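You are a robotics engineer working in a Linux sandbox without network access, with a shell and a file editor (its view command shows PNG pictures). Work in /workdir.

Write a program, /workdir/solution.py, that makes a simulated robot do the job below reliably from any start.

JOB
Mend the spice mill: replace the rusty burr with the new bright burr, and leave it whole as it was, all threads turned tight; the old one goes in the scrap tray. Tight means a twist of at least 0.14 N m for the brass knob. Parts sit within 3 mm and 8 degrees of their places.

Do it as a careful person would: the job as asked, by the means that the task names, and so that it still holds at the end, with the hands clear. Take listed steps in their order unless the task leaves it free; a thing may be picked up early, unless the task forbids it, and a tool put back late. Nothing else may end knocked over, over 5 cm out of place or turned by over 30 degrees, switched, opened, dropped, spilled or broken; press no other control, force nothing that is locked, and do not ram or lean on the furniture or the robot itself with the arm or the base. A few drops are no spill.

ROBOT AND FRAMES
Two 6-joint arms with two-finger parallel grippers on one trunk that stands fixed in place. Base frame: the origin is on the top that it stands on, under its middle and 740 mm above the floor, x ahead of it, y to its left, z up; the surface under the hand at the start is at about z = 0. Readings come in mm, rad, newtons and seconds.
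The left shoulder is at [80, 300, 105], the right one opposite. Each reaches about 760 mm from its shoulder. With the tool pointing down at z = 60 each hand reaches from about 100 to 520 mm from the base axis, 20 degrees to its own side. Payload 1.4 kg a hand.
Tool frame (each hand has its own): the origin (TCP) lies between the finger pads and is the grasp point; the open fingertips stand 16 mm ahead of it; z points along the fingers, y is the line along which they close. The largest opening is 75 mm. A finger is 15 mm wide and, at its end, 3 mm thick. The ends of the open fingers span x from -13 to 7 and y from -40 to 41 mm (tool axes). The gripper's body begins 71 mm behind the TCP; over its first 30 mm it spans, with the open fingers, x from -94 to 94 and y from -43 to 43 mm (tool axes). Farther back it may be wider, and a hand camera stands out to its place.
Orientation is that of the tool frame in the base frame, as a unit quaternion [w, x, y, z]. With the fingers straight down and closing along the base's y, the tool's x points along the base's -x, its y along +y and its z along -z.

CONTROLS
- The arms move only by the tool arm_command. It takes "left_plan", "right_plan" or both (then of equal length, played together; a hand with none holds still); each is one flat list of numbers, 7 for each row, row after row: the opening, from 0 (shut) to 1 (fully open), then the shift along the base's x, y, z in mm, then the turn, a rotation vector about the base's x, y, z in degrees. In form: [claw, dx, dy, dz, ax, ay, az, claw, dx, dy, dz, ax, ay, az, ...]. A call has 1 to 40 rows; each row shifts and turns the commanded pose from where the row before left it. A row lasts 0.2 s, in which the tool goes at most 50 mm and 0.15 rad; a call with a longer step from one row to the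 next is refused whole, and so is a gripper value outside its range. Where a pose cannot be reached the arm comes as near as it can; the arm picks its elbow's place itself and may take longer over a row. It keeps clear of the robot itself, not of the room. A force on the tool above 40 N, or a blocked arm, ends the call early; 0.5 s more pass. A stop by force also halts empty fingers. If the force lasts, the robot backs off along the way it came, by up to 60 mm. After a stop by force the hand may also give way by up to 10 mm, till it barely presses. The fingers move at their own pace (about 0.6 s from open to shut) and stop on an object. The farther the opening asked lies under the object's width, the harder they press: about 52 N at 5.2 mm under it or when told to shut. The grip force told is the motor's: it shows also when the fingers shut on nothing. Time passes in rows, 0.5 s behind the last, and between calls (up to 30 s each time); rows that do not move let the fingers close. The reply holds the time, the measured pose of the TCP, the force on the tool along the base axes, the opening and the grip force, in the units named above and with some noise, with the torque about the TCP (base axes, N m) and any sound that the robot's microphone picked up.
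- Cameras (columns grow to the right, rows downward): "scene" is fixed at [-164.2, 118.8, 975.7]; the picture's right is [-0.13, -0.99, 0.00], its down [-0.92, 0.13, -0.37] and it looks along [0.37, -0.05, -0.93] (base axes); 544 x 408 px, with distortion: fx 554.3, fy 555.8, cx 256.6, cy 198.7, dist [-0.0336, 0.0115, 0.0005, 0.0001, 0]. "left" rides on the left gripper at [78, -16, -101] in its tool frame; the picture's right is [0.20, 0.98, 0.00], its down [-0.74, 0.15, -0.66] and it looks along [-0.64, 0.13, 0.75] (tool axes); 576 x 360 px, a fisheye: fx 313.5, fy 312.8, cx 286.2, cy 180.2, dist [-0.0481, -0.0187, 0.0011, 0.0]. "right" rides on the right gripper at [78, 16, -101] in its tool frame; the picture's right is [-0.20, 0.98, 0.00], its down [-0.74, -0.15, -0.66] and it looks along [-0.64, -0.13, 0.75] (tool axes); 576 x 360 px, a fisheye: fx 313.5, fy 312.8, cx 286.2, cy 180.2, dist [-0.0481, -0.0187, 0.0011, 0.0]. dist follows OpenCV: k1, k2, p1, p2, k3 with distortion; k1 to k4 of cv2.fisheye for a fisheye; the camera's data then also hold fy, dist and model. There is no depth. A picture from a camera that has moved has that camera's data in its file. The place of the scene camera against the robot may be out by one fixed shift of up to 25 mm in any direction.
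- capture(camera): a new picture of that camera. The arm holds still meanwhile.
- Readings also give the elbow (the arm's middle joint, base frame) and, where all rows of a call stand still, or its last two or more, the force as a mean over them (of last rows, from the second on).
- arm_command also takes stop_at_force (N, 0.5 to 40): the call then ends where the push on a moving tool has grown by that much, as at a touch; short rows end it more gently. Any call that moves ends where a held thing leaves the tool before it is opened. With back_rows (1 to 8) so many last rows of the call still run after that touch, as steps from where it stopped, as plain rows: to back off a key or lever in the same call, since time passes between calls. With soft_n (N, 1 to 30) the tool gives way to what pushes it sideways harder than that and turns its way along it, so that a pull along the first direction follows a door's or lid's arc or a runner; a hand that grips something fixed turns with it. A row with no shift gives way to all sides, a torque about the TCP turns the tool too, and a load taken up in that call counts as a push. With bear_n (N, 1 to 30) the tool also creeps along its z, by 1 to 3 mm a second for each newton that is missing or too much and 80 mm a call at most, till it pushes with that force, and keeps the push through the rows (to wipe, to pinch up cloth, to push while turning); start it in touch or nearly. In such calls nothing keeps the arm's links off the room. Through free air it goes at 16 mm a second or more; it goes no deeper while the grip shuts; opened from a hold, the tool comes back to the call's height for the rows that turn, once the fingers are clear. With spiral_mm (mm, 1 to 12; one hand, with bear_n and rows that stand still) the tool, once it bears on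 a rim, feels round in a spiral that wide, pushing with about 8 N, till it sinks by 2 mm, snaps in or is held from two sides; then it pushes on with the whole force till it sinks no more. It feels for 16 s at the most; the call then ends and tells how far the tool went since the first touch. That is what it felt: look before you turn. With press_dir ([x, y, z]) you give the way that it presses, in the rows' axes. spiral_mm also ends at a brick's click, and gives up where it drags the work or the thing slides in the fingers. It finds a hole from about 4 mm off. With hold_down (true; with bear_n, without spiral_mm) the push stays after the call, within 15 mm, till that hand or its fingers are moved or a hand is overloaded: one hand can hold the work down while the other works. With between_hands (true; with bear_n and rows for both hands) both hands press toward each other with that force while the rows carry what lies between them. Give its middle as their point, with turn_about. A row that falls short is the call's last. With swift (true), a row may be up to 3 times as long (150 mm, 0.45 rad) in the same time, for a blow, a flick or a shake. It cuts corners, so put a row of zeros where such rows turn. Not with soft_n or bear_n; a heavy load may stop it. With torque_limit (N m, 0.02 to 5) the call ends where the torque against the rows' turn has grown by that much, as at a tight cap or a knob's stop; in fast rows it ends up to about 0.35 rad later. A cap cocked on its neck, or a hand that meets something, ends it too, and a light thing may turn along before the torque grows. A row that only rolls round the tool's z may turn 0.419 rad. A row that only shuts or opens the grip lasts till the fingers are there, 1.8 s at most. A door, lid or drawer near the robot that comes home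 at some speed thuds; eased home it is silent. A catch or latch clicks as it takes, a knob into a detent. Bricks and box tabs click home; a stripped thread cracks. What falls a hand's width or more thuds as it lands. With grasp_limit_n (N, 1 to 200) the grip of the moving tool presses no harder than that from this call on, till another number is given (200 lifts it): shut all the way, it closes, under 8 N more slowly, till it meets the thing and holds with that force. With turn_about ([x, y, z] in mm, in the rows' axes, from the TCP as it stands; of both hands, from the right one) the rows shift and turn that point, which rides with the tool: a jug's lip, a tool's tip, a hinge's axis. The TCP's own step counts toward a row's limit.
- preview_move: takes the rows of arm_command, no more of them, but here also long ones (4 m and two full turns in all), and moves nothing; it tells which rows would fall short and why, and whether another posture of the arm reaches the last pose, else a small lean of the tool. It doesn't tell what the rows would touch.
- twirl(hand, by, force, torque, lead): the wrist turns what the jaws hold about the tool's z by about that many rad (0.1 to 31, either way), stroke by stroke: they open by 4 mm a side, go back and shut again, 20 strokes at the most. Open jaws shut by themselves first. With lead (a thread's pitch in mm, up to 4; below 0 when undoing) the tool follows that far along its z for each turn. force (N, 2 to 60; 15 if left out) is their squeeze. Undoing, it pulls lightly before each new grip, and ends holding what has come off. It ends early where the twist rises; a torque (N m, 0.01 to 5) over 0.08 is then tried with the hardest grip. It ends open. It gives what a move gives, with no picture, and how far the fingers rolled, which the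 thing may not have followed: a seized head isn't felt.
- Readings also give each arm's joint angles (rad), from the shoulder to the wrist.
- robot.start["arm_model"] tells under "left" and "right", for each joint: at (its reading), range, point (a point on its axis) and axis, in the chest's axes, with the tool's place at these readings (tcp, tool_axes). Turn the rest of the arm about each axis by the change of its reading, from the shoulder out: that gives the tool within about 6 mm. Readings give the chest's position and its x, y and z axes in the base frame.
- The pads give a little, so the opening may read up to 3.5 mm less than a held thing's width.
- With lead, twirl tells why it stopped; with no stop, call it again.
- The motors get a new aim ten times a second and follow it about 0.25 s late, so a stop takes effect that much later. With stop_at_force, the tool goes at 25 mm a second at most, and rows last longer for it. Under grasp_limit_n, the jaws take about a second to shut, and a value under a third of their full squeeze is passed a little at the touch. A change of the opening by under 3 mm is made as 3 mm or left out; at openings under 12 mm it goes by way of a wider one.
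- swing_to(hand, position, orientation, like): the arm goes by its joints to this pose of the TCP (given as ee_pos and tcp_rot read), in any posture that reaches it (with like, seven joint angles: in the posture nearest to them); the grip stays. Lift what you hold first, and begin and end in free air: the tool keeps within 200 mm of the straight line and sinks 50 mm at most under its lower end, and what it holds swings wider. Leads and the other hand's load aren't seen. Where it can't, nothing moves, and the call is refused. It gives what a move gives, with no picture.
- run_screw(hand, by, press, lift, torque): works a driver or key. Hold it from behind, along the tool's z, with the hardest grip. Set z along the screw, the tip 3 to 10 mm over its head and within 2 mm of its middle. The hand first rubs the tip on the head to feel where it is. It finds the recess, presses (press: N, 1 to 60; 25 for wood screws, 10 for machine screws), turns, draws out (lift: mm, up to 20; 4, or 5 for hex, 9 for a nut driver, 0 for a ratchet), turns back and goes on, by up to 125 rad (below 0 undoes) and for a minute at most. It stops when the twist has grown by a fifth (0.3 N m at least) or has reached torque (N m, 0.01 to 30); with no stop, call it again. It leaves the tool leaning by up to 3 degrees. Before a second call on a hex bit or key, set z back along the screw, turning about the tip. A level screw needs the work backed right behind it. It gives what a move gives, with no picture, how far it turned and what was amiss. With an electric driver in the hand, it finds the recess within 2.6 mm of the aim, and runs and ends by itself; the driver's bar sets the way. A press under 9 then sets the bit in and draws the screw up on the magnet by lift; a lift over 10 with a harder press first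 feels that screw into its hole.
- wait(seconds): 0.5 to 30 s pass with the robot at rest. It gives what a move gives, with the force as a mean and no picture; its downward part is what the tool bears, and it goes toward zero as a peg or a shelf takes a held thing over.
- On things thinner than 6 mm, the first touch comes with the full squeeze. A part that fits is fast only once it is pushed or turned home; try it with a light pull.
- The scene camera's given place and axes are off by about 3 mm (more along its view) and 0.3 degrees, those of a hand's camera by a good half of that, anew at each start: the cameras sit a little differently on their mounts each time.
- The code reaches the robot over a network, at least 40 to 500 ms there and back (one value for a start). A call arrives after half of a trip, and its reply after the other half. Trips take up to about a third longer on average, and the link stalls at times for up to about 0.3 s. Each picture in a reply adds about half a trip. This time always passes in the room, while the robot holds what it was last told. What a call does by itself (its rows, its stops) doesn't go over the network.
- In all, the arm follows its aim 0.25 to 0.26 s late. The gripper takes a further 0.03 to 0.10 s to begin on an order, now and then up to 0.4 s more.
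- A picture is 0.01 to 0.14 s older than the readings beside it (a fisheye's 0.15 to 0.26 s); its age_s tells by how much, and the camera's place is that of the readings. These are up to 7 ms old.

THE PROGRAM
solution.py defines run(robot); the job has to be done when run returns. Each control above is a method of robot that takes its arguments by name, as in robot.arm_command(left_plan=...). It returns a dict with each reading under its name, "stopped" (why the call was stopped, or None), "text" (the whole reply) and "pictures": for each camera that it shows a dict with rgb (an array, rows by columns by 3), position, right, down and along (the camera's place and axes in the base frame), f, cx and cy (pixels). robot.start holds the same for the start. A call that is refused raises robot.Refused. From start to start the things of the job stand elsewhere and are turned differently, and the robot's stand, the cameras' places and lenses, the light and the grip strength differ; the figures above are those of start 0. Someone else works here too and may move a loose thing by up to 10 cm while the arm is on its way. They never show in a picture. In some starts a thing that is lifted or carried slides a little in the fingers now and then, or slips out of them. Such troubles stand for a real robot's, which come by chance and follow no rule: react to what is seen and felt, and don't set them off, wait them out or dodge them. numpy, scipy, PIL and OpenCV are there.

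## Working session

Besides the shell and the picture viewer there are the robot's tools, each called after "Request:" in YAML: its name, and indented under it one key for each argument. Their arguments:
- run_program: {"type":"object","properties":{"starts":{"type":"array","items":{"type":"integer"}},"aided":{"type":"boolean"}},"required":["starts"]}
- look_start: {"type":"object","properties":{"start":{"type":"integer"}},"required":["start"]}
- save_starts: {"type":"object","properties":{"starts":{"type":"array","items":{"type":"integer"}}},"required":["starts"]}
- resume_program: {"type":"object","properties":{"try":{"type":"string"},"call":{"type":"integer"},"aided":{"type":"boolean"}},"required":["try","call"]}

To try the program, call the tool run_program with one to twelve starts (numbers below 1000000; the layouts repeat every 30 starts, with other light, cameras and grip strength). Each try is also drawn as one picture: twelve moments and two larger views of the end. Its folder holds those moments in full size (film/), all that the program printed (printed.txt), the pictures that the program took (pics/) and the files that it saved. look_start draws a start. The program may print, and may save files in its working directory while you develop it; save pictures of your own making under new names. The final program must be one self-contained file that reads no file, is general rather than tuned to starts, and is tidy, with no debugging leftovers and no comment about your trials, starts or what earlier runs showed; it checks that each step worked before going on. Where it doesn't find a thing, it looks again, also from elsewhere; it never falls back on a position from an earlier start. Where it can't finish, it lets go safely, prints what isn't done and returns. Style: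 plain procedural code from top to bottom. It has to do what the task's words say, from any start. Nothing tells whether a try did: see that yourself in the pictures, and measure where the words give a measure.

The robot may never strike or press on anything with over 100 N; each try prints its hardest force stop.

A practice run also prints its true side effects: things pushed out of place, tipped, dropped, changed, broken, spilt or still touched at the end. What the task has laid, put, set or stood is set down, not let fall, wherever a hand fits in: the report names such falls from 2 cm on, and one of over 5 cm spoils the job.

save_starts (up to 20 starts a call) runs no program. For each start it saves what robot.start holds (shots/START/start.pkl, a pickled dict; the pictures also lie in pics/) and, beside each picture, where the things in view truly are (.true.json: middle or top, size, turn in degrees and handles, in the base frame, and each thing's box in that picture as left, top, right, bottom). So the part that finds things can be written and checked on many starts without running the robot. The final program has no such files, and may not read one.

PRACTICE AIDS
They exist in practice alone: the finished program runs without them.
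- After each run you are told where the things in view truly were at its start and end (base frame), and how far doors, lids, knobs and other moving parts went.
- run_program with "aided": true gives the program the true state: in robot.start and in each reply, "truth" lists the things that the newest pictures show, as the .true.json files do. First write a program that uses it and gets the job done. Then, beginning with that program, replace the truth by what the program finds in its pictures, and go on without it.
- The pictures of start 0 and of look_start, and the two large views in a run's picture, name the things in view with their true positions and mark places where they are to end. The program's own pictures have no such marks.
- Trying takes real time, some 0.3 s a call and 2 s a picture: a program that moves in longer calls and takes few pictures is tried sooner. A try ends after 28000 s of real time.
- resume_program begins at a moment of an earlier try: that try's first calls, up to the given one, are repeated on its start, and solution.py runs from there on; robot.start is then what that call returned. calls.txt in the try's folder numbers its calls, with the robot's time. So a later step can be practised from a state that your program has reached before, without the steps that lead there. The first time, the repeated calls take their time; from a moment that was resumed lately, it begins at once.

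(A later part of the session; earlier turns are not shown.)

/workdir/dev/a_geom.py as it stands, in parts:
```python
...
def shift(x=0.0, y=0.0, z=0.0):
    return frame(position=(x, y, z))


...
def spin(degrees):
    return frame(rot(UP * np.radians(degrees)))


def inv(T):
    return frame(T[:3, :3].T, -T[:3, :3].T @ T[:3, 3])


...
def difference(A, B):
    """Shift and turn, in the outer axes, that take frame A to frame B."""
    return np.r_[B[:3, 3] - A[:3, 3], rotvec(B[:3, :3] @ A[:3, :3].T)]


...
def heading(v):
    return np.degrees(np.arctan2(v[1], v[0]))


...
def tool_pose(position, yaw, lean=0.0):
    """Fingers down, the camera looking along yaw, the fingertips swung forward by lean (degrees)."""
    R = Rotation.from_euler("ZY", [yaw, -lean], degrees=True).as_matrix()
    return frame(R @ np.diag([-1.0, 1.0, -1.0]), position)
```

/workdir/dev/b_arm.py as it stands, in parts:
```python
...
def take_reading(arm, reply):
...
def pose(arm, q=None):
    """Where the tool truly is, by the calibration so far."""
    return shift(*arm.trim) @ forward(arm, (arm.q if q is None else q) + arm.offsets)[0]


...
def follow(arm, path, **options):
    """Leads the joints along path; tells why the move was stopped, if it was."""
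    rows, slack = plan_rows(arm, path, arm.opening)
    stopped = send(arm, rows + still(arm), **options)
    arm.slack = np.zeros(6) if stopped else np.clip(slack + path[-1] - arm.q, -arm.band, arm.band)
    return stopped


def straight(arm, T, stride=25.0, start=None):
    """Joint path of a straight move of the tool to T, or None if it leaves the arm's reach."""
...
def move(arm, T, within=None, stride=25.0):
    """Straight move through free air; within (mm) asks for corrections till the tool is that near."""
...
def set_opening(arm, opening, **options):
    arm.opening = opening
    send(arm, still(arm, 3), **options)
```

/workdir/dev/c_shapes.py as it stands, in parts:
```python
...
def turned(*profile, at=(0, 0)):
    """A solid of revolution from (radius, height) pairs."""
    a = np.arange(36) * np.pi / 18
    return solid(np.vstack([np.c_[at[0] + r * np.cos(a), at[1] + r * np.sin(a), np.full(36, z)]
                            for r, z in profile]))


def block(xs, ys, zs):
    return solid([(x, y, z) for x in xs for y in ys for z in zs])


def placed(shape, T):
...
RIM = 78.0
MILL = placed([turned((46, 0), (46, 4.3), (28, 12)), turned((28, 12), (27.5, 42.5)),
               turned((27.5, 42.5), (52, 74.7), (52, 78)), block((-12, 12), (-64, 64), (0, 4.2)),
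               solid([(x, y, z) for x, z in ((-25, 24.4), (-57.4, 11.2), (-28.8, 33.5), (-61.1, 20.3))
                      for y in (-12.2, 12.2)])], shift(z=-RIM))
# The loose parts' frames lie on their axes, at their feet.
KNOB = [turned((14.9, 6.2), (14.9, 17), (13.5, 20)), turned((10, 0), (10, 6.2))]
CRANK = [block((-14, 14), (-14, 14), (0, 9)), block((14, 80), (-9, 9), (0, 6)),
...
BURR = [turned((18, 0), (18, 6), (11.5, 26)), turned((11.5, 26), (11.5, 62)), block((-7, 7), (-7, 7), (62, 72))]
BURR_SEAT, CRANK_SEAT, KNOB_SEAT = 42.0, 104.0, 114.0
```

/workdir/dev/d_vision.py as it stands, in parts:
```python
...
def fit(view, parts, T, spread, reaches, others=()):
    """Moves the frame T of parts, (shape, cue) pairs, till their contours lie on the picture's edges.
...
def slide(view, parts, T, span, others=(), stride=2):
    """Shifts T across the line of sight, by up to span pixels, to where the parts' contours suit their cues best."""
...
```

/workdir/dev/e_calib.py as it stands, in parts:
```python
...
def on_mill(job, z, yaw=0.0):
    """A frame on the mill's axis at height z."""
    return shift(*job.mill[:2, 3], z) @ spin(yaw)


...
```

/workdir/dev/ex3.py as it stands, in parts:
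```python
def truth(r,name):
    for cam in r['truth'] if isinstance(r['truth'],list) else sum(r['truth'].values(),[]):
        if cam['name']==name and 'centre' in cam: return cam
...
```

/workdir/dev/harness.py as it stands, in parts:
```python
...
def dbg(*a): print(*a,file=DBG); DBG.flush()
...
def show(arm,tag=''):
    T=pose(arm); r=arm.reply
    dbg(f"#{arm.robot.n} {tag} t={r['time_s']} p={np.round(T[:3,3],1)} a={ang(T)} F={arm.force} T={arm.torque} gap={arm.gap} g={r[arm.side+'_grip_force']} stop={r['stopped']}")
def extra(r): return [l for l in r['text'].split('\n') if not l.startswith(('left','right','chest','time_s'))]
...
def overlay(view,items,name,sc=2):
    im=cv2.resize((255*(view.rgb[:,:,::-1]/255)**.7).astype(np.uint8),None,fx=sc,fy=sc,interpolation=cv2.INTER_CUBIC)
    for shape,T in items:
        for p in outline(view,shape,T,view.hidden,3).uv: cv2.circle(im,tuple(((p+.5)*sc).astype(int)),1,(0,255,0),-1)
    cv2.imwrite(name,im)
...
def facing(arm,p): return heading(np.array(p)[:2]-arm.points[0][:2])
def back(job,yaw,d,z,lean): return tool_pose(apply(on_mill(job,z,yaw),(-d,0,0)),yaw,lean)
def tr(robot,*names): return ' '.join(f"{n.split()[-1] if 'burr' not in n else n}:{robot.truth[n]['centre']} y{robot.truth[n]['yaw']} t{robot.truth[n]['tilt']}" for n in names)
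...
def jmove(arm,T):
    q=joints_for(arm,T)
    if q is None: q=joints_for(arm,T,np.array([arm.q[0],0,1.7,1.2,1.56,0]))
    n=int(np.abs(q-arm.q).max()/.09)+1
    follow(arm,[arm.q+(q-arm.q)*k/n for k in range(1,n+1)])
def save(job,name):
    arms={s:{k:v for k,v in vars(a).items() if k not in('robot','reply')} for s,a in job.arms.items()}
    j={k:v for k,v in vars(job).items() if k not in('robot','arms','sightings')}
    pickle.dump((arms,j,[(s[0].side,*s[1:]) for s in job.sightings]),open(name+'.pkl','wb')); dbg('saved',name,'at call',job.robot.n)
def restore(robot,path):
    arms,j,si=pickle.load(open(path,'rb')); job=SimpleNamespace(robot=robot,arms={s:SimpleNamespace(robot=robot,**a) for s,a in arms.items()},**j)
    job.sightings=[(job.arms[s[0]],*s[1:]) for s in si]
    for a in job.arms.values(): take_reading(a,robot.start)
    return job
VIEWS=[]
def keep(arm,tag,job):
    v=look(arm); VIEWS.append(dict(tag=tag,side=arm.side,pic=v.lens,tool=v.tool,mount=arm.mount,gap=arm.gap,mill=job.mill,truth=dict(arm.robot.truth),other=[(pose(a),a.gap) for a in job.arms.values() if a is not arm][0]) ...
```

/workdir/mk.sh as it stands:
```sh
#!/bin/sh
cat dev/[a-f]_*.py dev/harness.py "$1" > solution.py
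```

View /workdir/tmp/m.png

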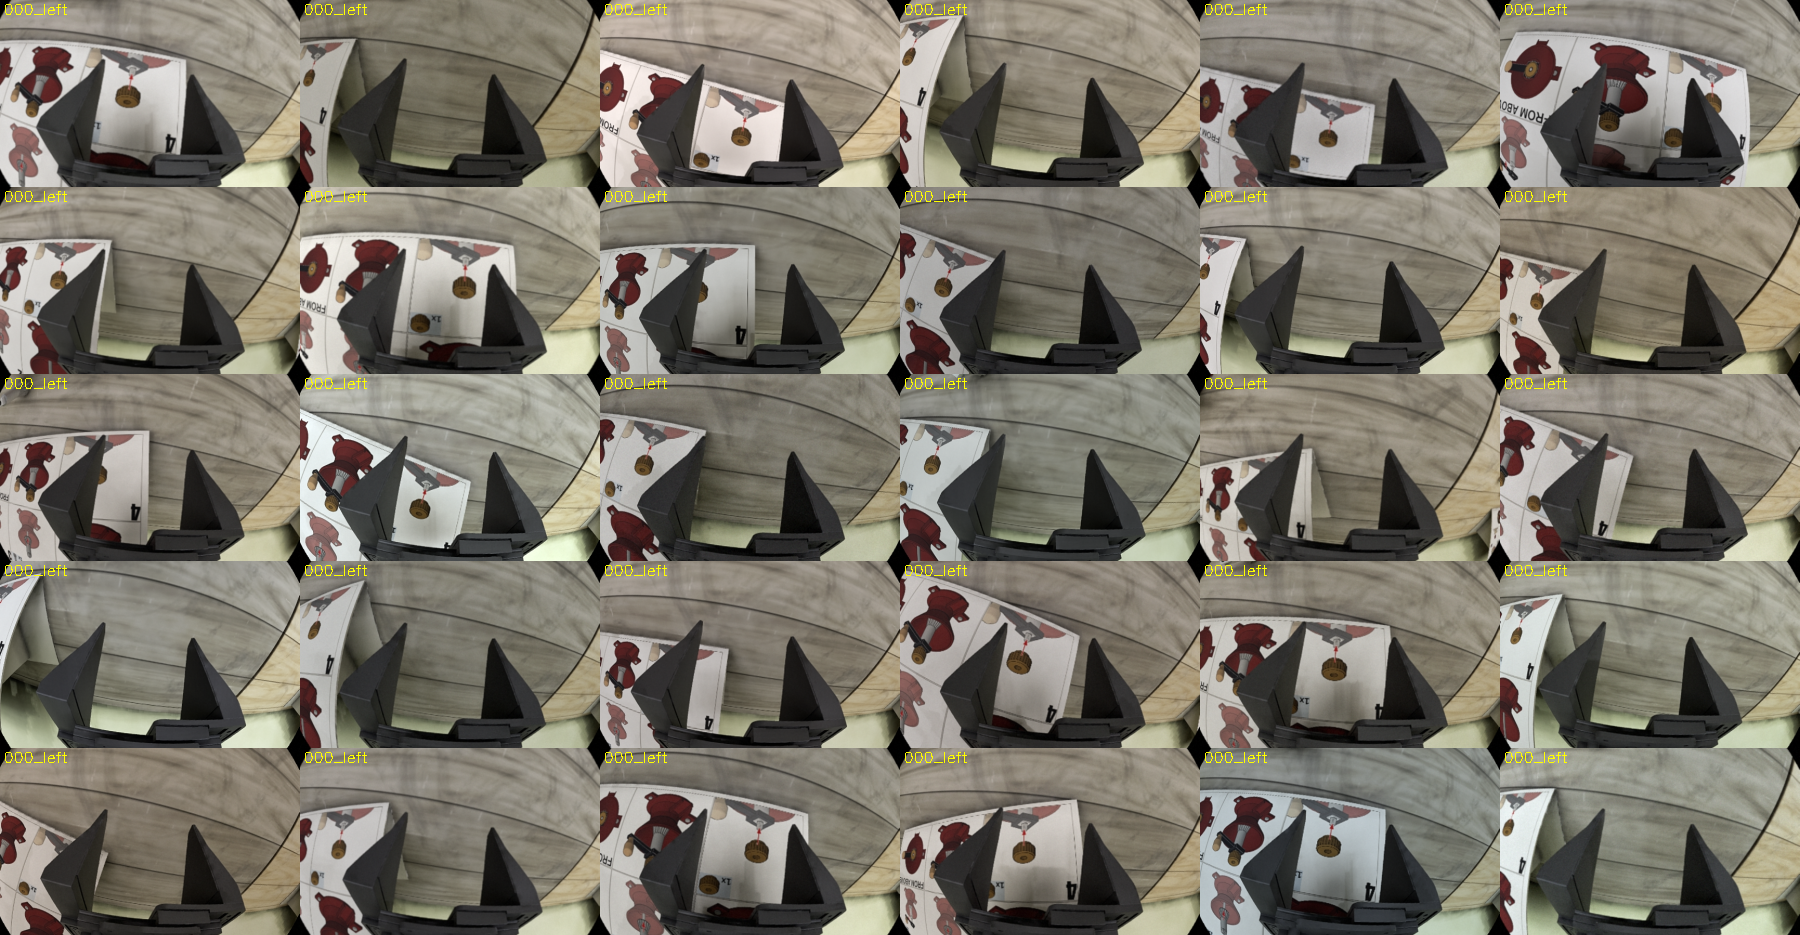

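```bash
cd /workdir && python3 - <<'E'
import re
s=open('dev/c_shapes.py').read()
a=s.index('KNOB = ['); b=s.index('BURR_SEAT')
s=s[:a]+'''KNOB = [turned((14.8, 4), (14.8, 18), (13.3, 20)), turned((10, 0), (10, 4))]
CRANK = [block((-14, 14), (-14, 14), (0, 8)), block((14, 77), (-6.8, 6.8), (0, 4.8)),
         turned((5.2, 4.8), (11.9, 22.3), (11.9, 35), (4.8, 41), at=(70, 0))]
BURR = [turned((17.5, 0), (17.5, 5.5), (11.8, 24)), turned((11.1, 24), (11.1, 62)), block((-7.5, 7.5), (-7.5, 7.5), (62, 72))]
SHAFT = [turned((3.9, 42 - RIM), (3.9, 124 - RIM))]
'''+s[b:]
open('dev/c_shapes.py','w').write(s)
E
cat > dev/ex9.py <<'E'
def inhand(job,arm,parts,H,tag):
    v=keep(arm,tag,job); f=fit(v,parts,v.tool@H,(3,3,3,3,3,6),(8,6,4,2,2,2)); H2=inv(v.tool)@f.T
    g=fit(v,[(MILL,'red')],job.mill,(3,3,3,.5,.5,1),(6,4,2,2),[p for s,_ in parts for p in placed(s,f.T)])
    rel=shift(z=RIM)@inv(g.T)@f.T
    dbg(tag,'H',H2[:3,3],'sup',round(f.support,2),'rel',rel[:3,3],'axis',np.degrees(rel[:2,2]),'yaw',round(heading(rel[:3,0]),1),'mill',difference(job.mill,g.T)[:3],round(g.support,2),g.count)
    overlay(v,[(s,f.T) for s,_ in parts]+[(MILL,g.T)],f'o{len(VIEWS)}.png')
    return H2,g.T
def main(robot):
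    job=restore(robot,'/workdir/runs/011_start4/s3.pkl'); arm=job.arms['left']; eye=job.arms['right']; az=facing(arm,job.mill[:3,3])
    H=inv(pose(arm))@on_mill(job,147,-85); B=[(BURR,'red')]
    B=[(BURR,None)]
    for k in range(2): H,M=inhand(job,arm,B,H,'burr')
    def go(z,dx=0,dy=0): return shift(dx,dy)@on_mill(job,z,-87)@inv(H)
    def foot(): return (shift(z=RIM)@inv(job.mill)@pose(arm)@H)[:3,3]
    for dx,dy in ((0,0),(1.5,0),(-1.5,0),(0,1.5),(0,-1.5),(3,0),(0,-3)):
        move(arm,go(130,dx,dy),.6); dbg('--- try',dx,dy,'foot',foot(),tr(robot,'rusty burr')); 
        if dx==0 and dy==0: H,M=inhand(job,arm,B,H,'burr'); keep(eye,'burr',job); move(arm,go(130,dx,dy),.6)
        for z in (126,123,120,116):
            move(arm,go(z,dx,dy)) if 0 else follow(arm,straight(arm,go(z,dx,dy),2)); show(arm,f'z {z} foot {foot()}')
        H2,_=inhand(job,arm,B,H,'down'); dbg(tr(robot,'rusty burr'))
        if foot()[2]>121:
            take_reading(arm,robot.arm_command(left_plan=[0,0,0,0,0,0,0]*3,bear_n=6,spiral_mm=5,press_dir=[0,0,-1])); arm.slack=np.zeros(6); show(arm,f'spiral foot {foot()}'); dbg(extra(arm.reply))
            H2,_=inhand(job,arm,B,H,'spiral'); dbg(tr(robot,'rusty burr'))
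        follow(arm,straight(arm,shift(z=134-foot()[2])@pose(arm),4)); H=H2
E
sh mk.sh dev/ex9.py
```

```text
(no output)
```

Request:
resume_program:
  try: "011_start4"
  call: 229
  aided: true

```text
start 4: the program ran to its end; ended at 528 s after 76 calls; force stops 0; side effects: sm worn is still touched; picture: runs/012_start4/film.png
truly, at the start (base frame, mm): bright burr middle [207.0, 135.0, 36.0], turned -97.0 degrees; mill crank middle [235.0, -5.0, 123.0], turned -90.0 degrees; brass knob middle [235.0, 30.0, 124.0], turned -90.0 degrees; rusty burr middle [235.0, 30.0, 78.0], turned -90.0 degrees; scrap tray top [185.0, -91.0, 4.0], turned -140.0 degrees; mill leaflet middle [562.0, 23.0, 133.0], turned -78.0 degrees; scrap tray middle [185.0, -91.0, 13.0], turned -140.0 degrees
truly, at the end (base frame, mm): bright burr middle [207.0, 135.0, 36.0], turned -97.0 degrees; mill crank middle [358.0, 279.0, 21.0], turned -40.0 degrees; brass knob middle [342.0, 203.0, 10.0], turned -162.0 degrees; rusty burr middle [235.0, 30.0, 168.0], turned -87.0 degrees; scrap tray top [185.0, -91.0, 4.0], turned -140.0 degrees; scrap tray middle [185.0, -91.0, 13.0], turned -140.0 degrees; mill leaflet middle [562.0, 23.0, 133.0], turned -78.0 degrees
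```

```bash
cd /workdir; cut -c1-260 runs/012_start4/dbg.txt
```

```text
burr H [29.15  0.4  54.92] sup 0.84 rel [  1.57   3.25 146.11] axis [-1.44  1.48] yaw -85.1 mill [-1.21 -0.64  0.18] 1.0 57
burr H [29.07  0.43 54.92] sup 0.84 rel [  1.7    3.11 146.18] axis [-1.55  1.57] yaw -85.1 mill [-1.28 -0.49  0.11] 1.0 57
--- try 0 0 foot [ -0.25  -0.2  129.56] rusty burr:[235.0, 30.0, 165.0] y-86.0 t1
burr H [28.94  0.48 54.97] sup 0.87 rel [  0.48   0.08 128.13] axis [-0.13 -0.08] yaw -86.1 mill [-0.9  -0.25  0.76] 1.0 75
#13 z 126 foot [  0.79   0.04 126.38] t=442.3 p=[236.9  21.7 188.2] a=[-58.5  22.   -0.2] F=[ 1.8 -3.8  0.6] T=[0.04 0.02 0.06] gap=20.2 g=26.7 stop=None
#14 z 123 foot [ -0.22  -1.01 123.51] t=443.6 p=[235.6  21.  185.4] a=[-58.6  22.4  -0.1] F=[ 3.6 -3.7  2.5] T=[ 0.06  0.02 -0.02] gap=20.2 g=26.9 stop=None
#15 z 120 foot [  0.68   0.02 119.14] t=444.8 p=[236.8  21.9 181. ] a=[-58.4  22.2  -0.2] F=[ 0.8 -3.7  0.8] T=[0.04 0.02 0.1 ] gap=20.2 g=26.9 stop=None
#16 z 116 foot [ -0.52  -0.52 114.75] t=446.1 p=[235.6  21.1 176.6] a=[-58.7  22.   -0.1] F=[ 1.1 -4.1  1.2] T=[0.03 0.06 0.07] gap=20.2 g=26.5 stop=None
down H [28.49  0.55 55.05] sup 0.88 rel [  0.39  -0.34 113.79] axis [-0.41  0.35] yaw -86.4 mill [-0.55 -0.29  0.28] 1.0 94
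rusty burr:[235.0, 30.0, 151.0] y-87.0 t1
--- try 1.5 0 foot [  1.59  -0.66 129.89] rusty burr:[236.0, 29.0, 166.0] y-87.0 t1
#23 z 126 foot [  1.77   0.03 124.79] t=456.2 p=[238.   21.2 186.4] a=[-58.5  21.2  -0.1] F=[ 2.4 -3.6  2.1] T=[ 0.04  0.07 -0.05] gap=20.2 g=27.8 stop=None
#24 z 123 foot [  1.45  -0.6  122.9 ] t=457.2 p=[237.9  20.8 184.5] a=[-58.5  21.2  -0.4] F=[ 2.  -5.   1.2] T=[ 0.09 -0.01 -0.03] gap=20.2 g=26.7 stop=None
#25 z 120 foot [  1.51   0.18 117.24] t=458.5 p=[238.1  21.2 178.8] a=[-58.5  20.9  -0.3] F=[ 1.9 -4.4  2. ] T=[ 0.05  0.03 -0.01] gap=20.2 g=26.9 stop=None
#26 z 116 foot [  1.28   0.22 115.55] t=459.5 p=[237.6  21.7 177.2] a=[-58.4  21.4  -0.3] F=[ 1.3 -5.1  1.9] T=[ 0.05  0.02 -0.01] gap=20.2 g=26.5 stop=None
down H [28.35  0.67 55.17] sup 0.88 rel [  1.09  -0.33 115.26] axis [-0.17 -0.17] yaw -86.7 mill [ 0.19  0.81 -0.29] 1.0 92
rusty burr:[236.0, 30.0, 151.0] y-87.0 t1
--- try -1.5 0 foot [ -1.97  -0.71 129.63] rusty burr:[234.0, 30.0, 166.0] y-86.0 t1
#34 z 126 foot [ -1.12   1.43 125.79] t=471.0 p=[235.2  22.7 187.5] a=[-58.5  21.   -0.3] F=[ 1.1 -4.1  4.1] T=[0.12 0.04 0.07] gap=20.2 g=26.9 stop=None
#35 z 123 foot [ -2.29   0.71 125.76] t=472.3 p=[233.5  22.5 187.5] a=[-58.2  21.7  -0.1] F=[ 1.6 -1.4  5.5] T=[ 0.12  0.07 -0.02] gap=20.2 g=26.5 stop=None
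#36 z 120 foot [  0.3   -1.31 125.59] t=473.7 p=[236.   21.1 187.4] a=[-58.1  22.2  -0.4] F=[ 0.3 -0.8  5.9] T=[0.13 0.08 0.02] gap=20.2 g=26.2 stop=None
#37 z 116 foot [ -0.13  -3.28 113.3 ] t=475.6 p=[235.6  18.7 175.1] a=[-58.3  21.8  -0.2] F=[ 1.  -0.2  0.1] T=[ 0.01  0.   -0.06] gap=20.2 g=26.9 stop=None
down H [30.35  0.74 54.3 ] sup 0.88 rel [  0.13  -0.54 113.02] axis [ 0.71 -1.83] yaw -84.0 mill [-1.73 -0.5  -0.07] 1.0 93
rusty burr:[235.0, 29.0, 150.0] y-84.0 t3
--- try 0 1.5 foot [  0.54   2.26 129.99] rusty burr:[234.0, 32.0, 166.0] y-87.0 t1
#44 z 126 foot [ -1.19   0.1  126.1 ] t=485.9 p=[234.6  22.  188. ] a=[-60.7  23.8  -0.5] F=[ 2.  -4.1  0.1] T=[ 0.1   0.03 -0.11] gap=20.2 g=26.8 stop=None
#45 z 123 foot [  1.03   0.67 125.06] t=487.1 p=[236.6  22.7 187. ] a=[-60.8  24.   -0.4] F=[ 3.2 -4.2  1.8] T=[0.03 0.04 0.06] gap=20.2 g=26.2 stop=None
#46 z 120 foot [  0.45  -0.17 118.84] t=488.6 p=[236.1  22.  180.8] a=[-60.7  24.1  -0.5] F=[ 4.5 -3.9  0.2] T=[0.03 0.03 0.  ] gap=20.2 g=25.9 stop=None
#47 z 116 foot [  1.16   0.58 115.62] t=489.8 p=[236.7  22.7 177.6] a=[-60.7  24.1  -0.3] F=[ 2.  -4.3  1. ] T=[ 0.04  0.   -0.05] gap=20.2 g=26.4 stop=None
down H [30.    0.77 54.55] sup 0.87 rel [  0.76  -0.34 114.55] axis [-0.46  0.41] yaw -86.6 mill [0.46 0.74 0.39] 1.0 88
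rusty burr:[235.0, 31.0, 152.0] y-87.0 t0
--- try 0 -1.5 foot [  0.12  -1.42 129.19] rusty burr:[235.0, 30.0, 165.0] y-86.0 t1
#55 z 126 foot [ -0.3   -1.52 125.21] t=501.4 p=[235.6  20.1 187.2] a=[-60.4  23.1  -0.5] F=[ 3.6 -4.   2.2] T=[ 0.05 -0.01 -0.08] gap=20.2 g=25.9 stop=None
#56 z 123 foot [  0.92  -2.17 121.45] t=502.6 p=[236.6  19.7 183.4] a=[-60.8  23.4  -0.4] F=[ 2.7 -4.3  1.8] T=[0.09 0.01 0.05] gap=20.2 g=26.0 stop=None
#57 z 120 foot [  0.79  -2.21 120.32] t=503.6 p=[236.3  19.7 182.3] a=[-60.6  23.5  -0.3] F=[ 2.8 -4.3  1.5] T=[ 0.03  0.04 -0.07] gap=20.2 g=26.2 stop=None
#58 z 116 foot [ -0.95  -2.15 115.41] t=505.1 p=[234.8  20.  177.4] a=[-60.1  23.6  -0.6] F=[ 2.6 -2.7  0.6] T=[ 0.08 -0.03 -0.03] gap=20.2 g=25.8 stop=None
down H [29.92  0.78 54.58] sup 0.86 rel [  0.27  -0.91 114.34] axis [-0.17  0.29] yaw -85.9 mill [-1.45 -0.8   0.53] 1.0 90
rusty burr:[235.0, 30.0, 151.0] y-86.0 t1
--- try 3 0 foot [  2.71  -0.06 129.7 ] rusty burr:[237.0, 30.0, 166.0] y-87.0 t1
#64 z 126 foot [  3.67  -0.48 127.29] t=513.4 p=[239.5  21.4 189.3] a=[-60.5  23.3  -0.6] F=[ 0.9 -2.4  0.9] T=[ 0.08 -0.02 -0.03] gap=20.2 g=26.2 stop=None
#65 z 123 foot [  1.89  -1.42 122.94] t=514.8 p=[238.1  20.5 184.9] a=[-60.7  23.1  -0.9] F=[ 1.6 -2.9  1.3] T=[ 0.09  0.01 -0.01] gap=20.2 g=26.4 stop=None
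#66 z 120 foot [  1.94  -0.15 117.69] t=516.0 p=[238.3  21.3 179.6] a=[-60.5  22.7  -0.8] F=[ 2.1 -3.3  1. ] T=[ 0.01  0.04 -0.05] gap=20.2 g=26.2 stop=None
#67 z 116 foot [  2.15   0.04 114.5 ] t=517.3 p=[238.   21.8 176.5] a=[-60.7  23.2  -0.6] F=[ 2.9 -4.9  0.7] T=[-0.05  0.09  0.05] gap=20.2 g=25.5 stop=None
down H [29.83  0.68 54.68] sup 0.86 rel [  1.3   -0.54 113.45] axis [0.25 0.05] yaw -86.1 mill [0.57 0.79 0.36] 1.0 91
rusty burr:[236.0, 30.0, 151.0] y-87.0 t1
--- try 0 -3 foot [ -0.18  -2.69 130.18] rusty burr:[235.0, 29.0, 167.0] y-87.0 t1
#71 z 126 foot [ -0.    -2.97 127.52] t=522.1 p=[236.1  18.6 189.5] a=[-61.   22.8  -0.5] F=[ 2.3 -2.5  0.8] T=[ 0.1  -0.04 -0.03] gap=20.2 g=26.1 stop=None
#72 z 123 foot [ -0.22  -2.71 117.95] t=523.5 p=[235.9  18.4 179.9] a=[-61.1  22.4  -0.4] F=[ 3.7 -4.4  1.8] T=[0.01 0.07 0.02] gap=20.2 g=25.9 stop=None
#73 z 120 foot [  0.15  -2.62 118.4 ] t=524.7 p=[235.7  19.3 180.4] a=[-61.1  23.3  -0.3] F=[ 4.4 -4.   1.6] T=[0.   0.06 0.02] gap=20.2 g=26.2 stop=None
#74 z 116 foot [ -0.5   -2.69 111.33] t=526.0 p=[235.3  19.1 173.3] a=[-61.1  23.1  -0.4] F=[ 2.3 -3.6  1.1] T=[0.06 0.03 0.05] gap=20.2 g=26.1 stop=None
down H [29.82  0.61 54.66] sup 0.83 rel [  0.55  -1.65 110.4 ] axis [ 0.02 -0.13] yaw -86.9 mill [-1.47 -0.67  0.19] 0.99 96
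rusty burr:[235.0, 29.0, 147.0] y-87.0 t1
```

```bash
cd /workdir && cat >> dev/harness.py <<'E'
def inhand(job,arm,parts,H,tag,hide=()):
    v=keep(arm,tag,job); f=fit(v,parts,v.tool@H,(3,3,3,3,3,6),(8,6,4,2,2,2)); H2=inv(v.tool)@f.T
    g=fit(v,[(MILL,'red')],job.mill,(3,3,3,.5,.5,1),(6,4,2,2),[p for s,_ in parts for p in placed(s,f.T)]+list(hide))
    rel=shift(z=RIM)@inv(g.T)@f.T
    dbg(tag,'H',H2[:3,3],'sup',round(f.support,2),'rel',rel[:3,3],'axis',np.degrees(rel[:2,2]),'yaw',round(heading(rel[:3,0]),1),'mill',difference(job.mill,g.T)[:3],round(g.support,2),g.count)
    overlay(v,[(s,f.T) for s,_ in parts]+[(MILL,g.T)],f'o{len(VIEWS)}.png')
    return H2,g.T
E
cat > dev/ex10.py <<'E'
def main(robot):
    job=restore(robot,'/workdir/runs/011_start4/s3.pkl'); arm=job.arms['left']; eye=job.arms['right']; az=facing(arm,job.mill[:3,3])
    H=inv(pose(arm))@on_mill(job,147,-85); B=[(BURR,None)]
    for k in range(2): H,M=inhand(job,arm,B,H,'burr')
    def go(z,dx=0,dy=0,yaw=-90): return shift(dx,dy)@on_mill(job,z,yaw)@inv(H)
    def foot(): T=shift(z=RIM)@inv(job.mill)@pose(arm)@H; return np.r_[T[:3,3],heading(T[:3,0])]
    move(arm,go(130),.6); follow(arm,straight(arm,go(115),2)); show(arm,f'{foot()}'); follow(arm,straight(arm,go(50),6)); show(arm,f'{foot()}')
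    for z in (43,39,35): follow(arm,straight(arm,go(z),3)); show(arm,f'z {z} {foot()}')
    follow(arm,straight(arm,shift(z=.5)@pose(arm))); set_opening(arm,45); move(arm,back(job,az,15,160,15)); keep(arm,'burr on',job); dbg(tr(robot,'rusty burr'))
    C=[(CRANK[:2],'black'),(CRANK[2:],None)]; T=shift(329,303,0)@spin(-40)
    jmove(arm,T@tool_pose((0,0,120),0,10)); move(arm,T@tool_pose((0,0,45),0,0),1.5)
    v=keep(arm,'crank',job); T=slide(v,C[:1],T,20); f=fit(v,C,T,(5,5,2,.5,.5,6),(8,6,4,2,2)); T=f.T; dbg('crank',T[:3,3],heading(T[:3,0]),f.support)
    T=shift(*T[:3,3])@spin(heading(T[:3,0])); move(arm,T@tool_pose((0,0,25),0,0),1); move(arm,T@tool_pose((0,0,17),0,0),1); show(arm); set_opening(arm,0,grasp_limit_n=40); show(arm,'grip')
    H=inv(pose(arm))@T; move(arm,shift(z=25)@pose(arm),stride=10); H,_=inhand(job,arm,C,H,'crank'); move(arm,T@tool_pose((0,0,130),0,10)); jmove(arm,back(job,-90,20,175,10))
    move(arm,go(130),1); hide=placed(BURR,on_mill(job,42)); H,_=inhand(job,arm,C,H,'crank',hide); job.H=H; save(job,'s5')
    for dx,dy,a in ((0,0,0),(1.2,0,0),(0,1.2,0),(0,0,5),(-2,0,0),(0,-2,0),(0,0,-10)):
        y=robot.truth['rusty burr']['yaw']+a
        move(arm,go(118,dx,dy,y),.6); dbg('--- try',dx,dy,a,'foot',foot(),tr(robot,'rusty burr','mill crank')); H,_=inhand(job,arm,C,H,'crank',hide)
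        for z in (112,107,102): follow(arm,straight(arm,go(z,dx,dy,y),2)); show(arm,f'z {z} foot {foot()}')
        H2,_=inhand(job,arm,C,H,'down',hide); dbg(tr(robot,'rusty burr','mill crank'))
        if foot()[2]>109:
            take_reading(arm,robot.arm_command(left_plan=[0,0,0,0,0,0,0]*3,bear_n=6,spiral_mm=4)); arm.slack=np.zeros(6); show(arm,f'spiral foot {foot()}'); dbg(extra(arm.reply))
            H2,_=inhand(job,arm,C,H,'spiral',hide); dbg(tr(robot,'rusty burr','mill crank'))
        follow(arm,straight(arm,shift(z=120-foot()[2])@pose(arm),4)); H=H2
E
sh mk.sh dev/ex10.py
```

```text
(no output)
```

Request:
resume_program:
  try: "011_start4"
  call: 229
  aided: true

```text
start 4: the program ran to its end; ended at 676 s after 133 calls; force stops 0; side effects: sm crank is still touched; picture: runs/013_start4/film.png
truly, at the start (base frame, mm): bright burr middle [207.0, 135.0, 36.0], turned -97.0 degrees; mill crank middle [235.0, -5.0, 123.0], turned -90.0 degrees; brass knob middle [235.0, 30.0, 124.0], turned -90.0 degrees; rusty burr middle [235.0, 30.0, 78.0], turned -90.0 degrees; scrap tray top [185.0, -91.0, 4.0], turned -140.0 degrees; mill leaflet middle [562.0, 23.0, 133.0], turned -78.0 degrees; scrap tray middle [185.0, -91.0, 13.0], turned -140.0 degrees
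truly, at the end (base frame, mm): bright burr middle [207.0, 135.0, 36.0], turned -97.0 degrees; mill crank middle [236.0, -5.0, 134.0], turned -91.0 degrees; brass knob middle [342.0, 203.0, 10.0], turned -162.0 degrees; rusty burr middle [236.0, 30.0, 78.0], turned -81.0 degrees; scrap tray top [185.0, -91.0, 4.0], turned -140.0 degrees; scrap tray middle [185.0, -91.0, 13.0], turned -140.0 degrees; mill leaflet middle [562.0, 23.0, 133.0], turned -78.0 degrees
```

```bash
cd /workdir; cut -c1-220 runs/013_start4/dbg.txt | sed 's/ gap=.*stop=None//'
```

```text
burr H [29.12  0.41 54.95] sup 0.85 rel [  1.64   3.19 146.07] axis [-1.42  1.46] yaw -85.1 mill [-1.26 -0.79  0.28] 1.0 57
burr H [29.11  0.41 54.88] sup 0.85 rel [  1.66   3.14 146.23] axis [-1.52  1.54] yaw -85.2 mill [-1.31 -0.69  0.16] 1.0 57
#6 [ -0.71  -1.03 111.17 -89.32] t=434.9 p=[235.6  20.  172.9] a=[-61.   21.5  -0.3] F=[ 3.6 -4.2  0. ] T=[ 0.02  0.06 -0.07]
#7 [  0.17   1.    49.24 -89.83] t=438.0 p=[235.9  22.3 111. ] a=[-61.7  22.1   0.2] F=[ 1.8 -5.   1. ] T=[0.08 0.05 0.06]
#8 z 43 [ -0.4   -0.09  41.66 -89.26] t=439.4 p=[235.8  21.6 103.5] a=[-60.9  22.2  -0.5] F=[ 0.5 -1.1  1.7] T=[ 0.15  0.08 -0.08]
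#9 z 39 [ -0.34  -0.86  41.73 -89.62] t=440.4 p=[235.5  20.7 103.5] a=[-61.4  22.2  -0.1] F=[ 1.9 -1.7  1.5] T=[0.09 0.11 0.1 ]
#10 z 35 [  1.18  -0.99  41.36 -89.63] t=441.9 p=[236.3  21.6 103.3] a=[-61.5  23.3   0. ] F=[-0.7 -1.3  8.4] T=[0.12 0.13 0.02]
rusty burr:[236.0, 30.0, 78.0] y-88.0 t0
crank [327.72 301.63  -3.  ] -40.20623842847078 0.9186602870813397
#29  t=469.8 p=[327.4 300.7  13.7] a=[-40.3  -0.1   0.1] F=[-3.6  1.5  0.3] T=[ 0.01  0.05 -0.06]
#30 grip t=471.6 p=[328.2 301.1  13.6] a=[-40.    0.    0.1] F=[-3.5  0.8  1. ] T=[ 0.01  0.02 -0.05]
crank H [-1.1   0.19 16.41] sup 0.88 rel [ 94.77 273.06  19.03] axis [ 1.75 -2.12] yaw -40.2 mill [-4.34  1.74 -3.36] 0.81 52
crank H [-1.28  0.22 16.53] sup 0.79 rel [  1.87  -0.38 130.51] axis [0.18 0.44] yaw -88.8 mill [-1.98  0.32 -0.08] 0.84 240
saved s5 at call 38
--- try 0 0 0 foot [ -0.36  -0.69 117.91 -87.66] rusty burr:[236.0, 30.0, 78.0] y-88.0 t0 crank:[238.0, -4.0, 138.0] y-88.0 t1
crank H [-1.35  0.24 16.63] sup 0.85 rel [  1.38  -1.02 117.18] axis [-0.61 -0.09] yaw -86.9 mill [-2.15  1.01  0.5 ] 0.8 260
#45 z 112 foot [  1.18  -2.39 113.99 -87.62] t=492.1 p=[234.1  26.6 130.6] a=[-87.6   1.7  -0.4] F=[ 2.1 -3.   3.5] T=[ 0.13 -0.07  0.04]
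#46 z 107 foot [  1.2   -2.31 113.49 -87.7 ] t=493.8 p=[234.1  26.8 130.1] a=[-87.7   2.2  -0.4] F=[ 1.1 -4.3  7.6] T=[ 0.14 -0.03  0.05]
#47 z 102 foot [  1.04  -2.18 112.97 -87.55] t=495.8 p=[233.8  27.2 129.5] a=[-87.5   3.1   0.1] F=[ 1.2 -4.8 15.3] T=[0.22 0.11 0.  ]
down H [-2.02  0.45 17.6 ] sup 0.79 rel [  2.38  -3.2  112.69] axis [-1.65  2.56] yaw -87.2 mill [-1.4   0.81 -1.17] 0.78 263
rusty burr:[236.0, 30.0, 78.0] y-88.0 t0 crank:[238.0, -5.0, 136.0] y-88.0 t2
#49 spiral foot [  1.13  -1.67 113.07 -86.98] t=512.9 p=[233.9  27.5 129.6] a=[-87.    2.4   0. ] F=[-1.6 -0.1  6.6] T=[ 0.1  -0.02  0.08]
['the left tool went since the first touch: [0.0, 0.3, -0.2]']
spiral H [-2.04  0.45 17.57] sup 0.75 rel [  2.34  -2.81 112.48] axis [-1.49  1.57] yaw -86.4 mill [-1.33  1.01 -0.97] 0.79 265
rusty burr:[236.0, 30.0, 78.0] y-88.0 t0 crank:[239.0, -5.0, 135.0] y-87.0 t1
--- try 1.2 0 0 foot [  0.86   0.46 117.64 -87.41] rusty burr:[236.0, 30.0, 78.0] y-88.0 t0 crank:[238.0, -3.0, 138.0] y-87.0 t2
crank H [-2.14  0.46 17.65] sup 0.72 rel [  1.56  -0.32 116.64] axis [ 0.15 -0.23] yaw -87.0 mill [-0.7   1.39  0.4 ] 0.79 266
#60 z 112 foot [ -0.72   2.32 113.37 -87.57] t=527.6 p=[232.3  31.7 131. ] a=[-87.4   0.2  -1.3] F=[ 3.4 -4.6  3.7] T=[0.06 0.1  0.  ]
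#61 z 107 foot [  0.09   2.42 112.96 -87.24] t=529.3 p=[233.   32.1 130.6] a=[-87.1   1.2  -1. ] F=[ 0.8 -5.5  4.9] T=[ 0.05  0.01 -0.01]
#62 z 102 foot [  0.13   1.99 112.05 -87.4 ] t=531.3 p=[233.   31.8 129.6] a=[-87.3   1.7  -0.8] F=[ 0.7 -3.3 10.8] T=[-0.02  0.03  0.05]
down H [-1.86  0.47 17.42] sup 0.77 rel [  0.35   2.09 112.54] axis [-0.92  0.85] yaw -86.9 mill [-0.53  1.05 -0.58] 0.8 282
rusty burr:[236.0, 30.0, 78.0] y-88.0 t0 crank:[237.0, -1.0, 135.0] y-87.0 t1
#64 spiral foot [ -1.53   0.7  112.41 -88.24] t=548.4 p=[230.8  30.5 130. ] a=[-88.1   1.6   0.9] F=[ 1.7 -1.   7.9] T=[0.   0.09 0.04]
['the left tool went since the first touch: [-0.1, -0.1, 0.0]']
spiral H [-2.    0.54 17.64] sup 0.76 rel [  0.88   1.96 112.33] axis [-2.9   0.68] yaw -87.6 mill [-2.63 -0.24 -0.64] 0.81 286
rusty burr:[236.0, 30.0, 78.0] y-88.0 t0 crank:[236.0, -1.0, 135.0] y-88.0 t1
--- try 0 1.2 0 foot [ -0.51   0.52 117.73 -87.1 ] rusty burr:[235.0, 30.0, 78.0] y-88.0 t0 crank:[237.0, -3.0, 139.0] y-87.0 t2
crank H [-1.92  0.41 17.33] sup 0.73 rel [ -0.12  -0.09 117.07] axis [ 0.54 -0.21] yaw -86.4 mill [-0.77  1.47  0.51] 0.82 266
#74 z 112 foot [  0.28   0.64 114.05 -87.68] t=561.1 p=[233.2  30.  131.3] a=[-87.6   0.9  -0.9] F=[ 3.4 -4.9  1.7] T=[0.06 0.09 0.07]
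#75 z 107 foot [  1.19   0.88 113.04 -87.44] t=562.9 p=[234.   30.6 130.3] a=[-87.4   2.2  -0.5] F=[ 1.5 -4.   5.4] T=[ 0.13  0.02 -0.01]
#76 z 102 foot [ -0.34  -0.16 112.63 -87.53] t=564.9 p=[232.4  29.6 129.9] a=[-87.4   2.3  -0.4] F=[ 2.4 -1.9  9. ] T=[ 0.03  0.15 -0.05]
down H [-2.12  0.56 17.73] sup 0.72 rel [  2.07   0.44 112.23] axis [-1.44  1.71] yaw -86.8 mill [-2.29  0.02 -0.39] 0.84 270
rusty burr:[235.0, 30.0, 78.0] y-88.0 t0 crank:[239.0, -2.0, 135.0] y-87.0 t1
#78 spiral foot [ -0.66  -0.17 112.66 -87.13] t=582.1 p=[231.8  29.4 129.9] a=[-87.1   1.8   0.5] F=[2.5 0.7 7.8] T=[0.04 0.14 0.  ]
['the left tool went since the first touch: [-0.3, 0.0, 0.1]']
spiral H [-2.    0.46 17.57] sup 0.76 rel [  2.09   0.75 112.38] axis [-1.66  1.43] yaw -86.5 mill [-2.92 -0.38 -0.31] 0.8 273
rusty burr:[235.0, 30.0, 78.0] y-88.0 t0 crank:[238.0, -2.0, 135.0] y-87.0 t0
--- try 0 0 5 foot [ -1.15  -0.04 115.92 -82.39] rusty burr:[234.0, 30.0, 78.0] y-83.0 t0 crank:[240.0, -5.0, 136.0] y-82.0 t2
crank H [-1.87  0.36 17.3 ] sup 0.79 rel [ -0.22  -1.42 115.31] axis [ 0.   -0.87] yaw -81.8 mill [-1.06  2.38  0.71] 0.87 275
#90 z 112 foot [ -4.07  -1.66 113.77 -82.36] t=597.9 p=[229.   27.8 131. ] a=[-82.4   1.2  -2. ] F=[ 2.5 -5.7  2.1] T=[ 0.12 -0.05  0.02]
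#91 z 107 foot [ -2.68  -0.78 113.53 -82.19] t=599.5 p=[230.2  28.9 130.8] a=[-82.2   2.   -1.4] F=[ 1.9 -5.5  5.3] T=[0.11 0.02 0.07]
#92 z 102 foot [ -1.77  -0.57 112.79 -82.36] t=601.5 p=[231.   29.1 130. ] a=[-82.4   2.1  -1. ] F=[ 1.6 -5.2  9.9] T=[0.12 0.08 0.05]
down H [-1.71  0.35 17.08] sup 0.76 rel [ -2.1   -1.13 113.09] axis [-0.18  1.03] yaw -81.8 mill [ 0.43  1.52 -0.35] 0.85 271
rusty burr:[235.0, 30.0, 78.0] y-83.0 t1 crank:[238.0, -4.0, 135.0] y-82.0 t1
#94 spiral foot [  0.14   0.11 103.29 -82.84] t=609.6 p=[233.   29.7 120.5] a=[-82.9   1.8  -1.3] F=[0.3 0.2 1.5] T=[0.08 0.01 0.01] gap=27.4 g=38.4 stop=stopped in row 3 (left hand): it sank and bears again, or is held 
['the left tool went since the first touch: [2.4, 0.6, -10.1]', 'stopped in row 3 (left hand): it sank and bears again, or is held from two sides; the commanded pose is now the measured one']
spiral H [-1.32  0.27 16.3 ] sup 0.78 rel [  0.57   0.16 103.78] axis [-1.08  1.05] yaw -82.2 mill [-0.94  1.17 -0.26] 0.82 304
rusty burr:[235.0, 31.0, 78.0] y-83.0 t0 crank:[240.0, -3.0, 125.0] y-83.0 t1
--- try -2 0 0 foot [ -1.13   0.06 116.95 -82.41] rusty burr:[235.0, 30.0, 78.0] y-83.0 t0 crank:[241.0, -4.0, 136.0] y-82.0 t2
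crank H [-1.35  0.22 16.58] sup 0.81 rel [  0.48  -0.89 115.72] axis [ 0.59 -0.72] yaw -81.5 mill [-2.13  1.97  0.69] 0.86 267
#106 z 112 foot [ -1.05  -0.12 109.7  -82.43] t=626.6 p=[232.   28.7 126.2] a=[-82.6   1.1  -1.1] F=[ 2.8 -5.2  1.6] T=[ 0.07  0.07 -0.01]
#107 z 107 foot [ -1.68  -0.72 106.9  -82.51] t=627.8 p=[231.4  28.3 123.4] a=[-82.7   1.5  -1.2] F=[ 4.1 -5.3  2.8] T=[ 0.11 -0.01  0.05]
#108 z 102 foot [ -1.92  -0.55 104.09 -82.51] t=629.2 p=[231.1  28.6 120.6] a=[-82.7   2.1  -1. ] F=[ 3.8 -4.7  2.4] T=[0.12 0.01 0.05]
down H [-1.22  0.28 16.19] sup 0.74 rel [  0.44   0.25 103.79] axis [-1.57  0.57] yaw -81.9 mill [-2.26 -0.11  0.13] 0.79 303
rusty burr:[235.0, 31.0, 78.0] y-82.0 t0 crank:[240.0, -3.0, 125.0] y-82.0 t1
--- try 0 -2 0 foot [ -0.37  -1.01 117.81 -81.5 ] rusty burr:[235.0, 30.0, 78.0] y-82.0 t0 crank:[241.0, -5.0, 138.0] y-82.0 t2
crank H [-1.29  0.24 16.58] sup 0.81 rel [  0.03  -2.01 116.97] axis [ 0.85 -0.43] yaw -80.8 mill [-0.54  1.93 -0.21] 0.82 262
#117 z 112 foot [ -1.16  -0.13 108.68 -81.39] t=640.7 p=[232.1  28.5 125.2] a=[-81.6   0.4  -1.9] F=[ 3.4 -4.6  0.9] T=[ 0.09  0.09 -0.09]
#118 z 107 foot [ -1.07  -0.63 104.88 -81.47] t=642.2 p=[232.2  28.  121.4] a=[-81.6   0.6  -1.9] F=[ 3.3 -4.5  2.4] T=[0.06 0.01 0.01]
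#119 z 102 foot [ -0.95  -0.85 104.42 -81.54] t=643.6 p=[232.1  28.2 120.9] a=[-81.7   1.9  -1.2] F=[ 3.3 -5.2  3.6] T=[0.1  0.1  0.05]
down H [-1.19  0.23 16.38] sup 0.79 rel [  0.49  -0.11 103.76] axis [-0.33  0.17] yaw -80.7 mill [-1.68  0.35  0.22] 0.84 306
rusty burr:[235.0, 30.0, 78.0] y-82.0 t0 crank:[241.0, -3.0, 125.0] y-81.0 t1
--- try 0 0 -10 foot [ -0.17   0.58 117.5  -90.28] rusty burr:[236.0, 30.0, 78.0] y-81.0 t0 crank:[237.0, -3.0, 138.0] y-90.0 t2
crank H [-1.75  0.35 17.15] sup 0.78 rel [  1.49   0.09 116.07] axis [0.42 0.49] yaw -90.0 mill [-1.58  0.79  0.43] 0.79 260
#127 z 112 foot [  0.24  -2.37 114.29 -90.49] t=653.7 p=[233.3  27.1 131.4] a=[-90.5   1.7  -1. ] F=[ 1.2 -0.9  1.4] T=[ 0.08  0.08 -0.06]
#128 z 107 foot [  0.22  -2.51 112.94 -90.33] t=655.3 p=[233.1  26.9 130. ] a=[-90.4   1.6  -0.4] F=[ 2.3 -4.7  8.1] T=[ 0.13  0.09 -0.04]
#129 z 102 foot [  1.17  -1.75 112.33 -90.59] t=657.3 p=[234.   28.  129.4] a=[-90.6   2.8  -0.1] F=[ 0.2 -4.5 12.6] T=[ 0.12 -0.07  0.13]
down H [-2.04  0.37 17.53] sup 0.75 rel [  2.18  -2.39 112.47] axis [-0.84  2.42] yaw -90.0 mill [-1.12  0.72 -0.61] 0.76 261
rusty burr:[236.0, 30.0, 78.0] y-81.0 t0 crank:[237.0, -4.0, 135.0] y-91.0 t1
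#131 spiral foot [ -1.    -2.32 112.77 -91.14] t=674.5 p=[231.7  27.  129.9] a=[-91.2   1.1   0.3] F=[1.9 0.2 6.7] T=[ 0.03  0.05 -0.02]
['the left tool went since the first touch: [-0.3, 0.2, -0.1]']
spiral H [-1.77  0.34 17.11] sup 0.75 rel [  1.88  -1.4  112.73] axis [-1.46 -0.29] yaw -90.2 mill [-3.   -0.43 -0.48] 0.84 262
rusty burr:[236.0, 30.0, 78.0] y-81.0 t0 crank:[236.0, -5.0, 134.0] y-91.0 t1
```

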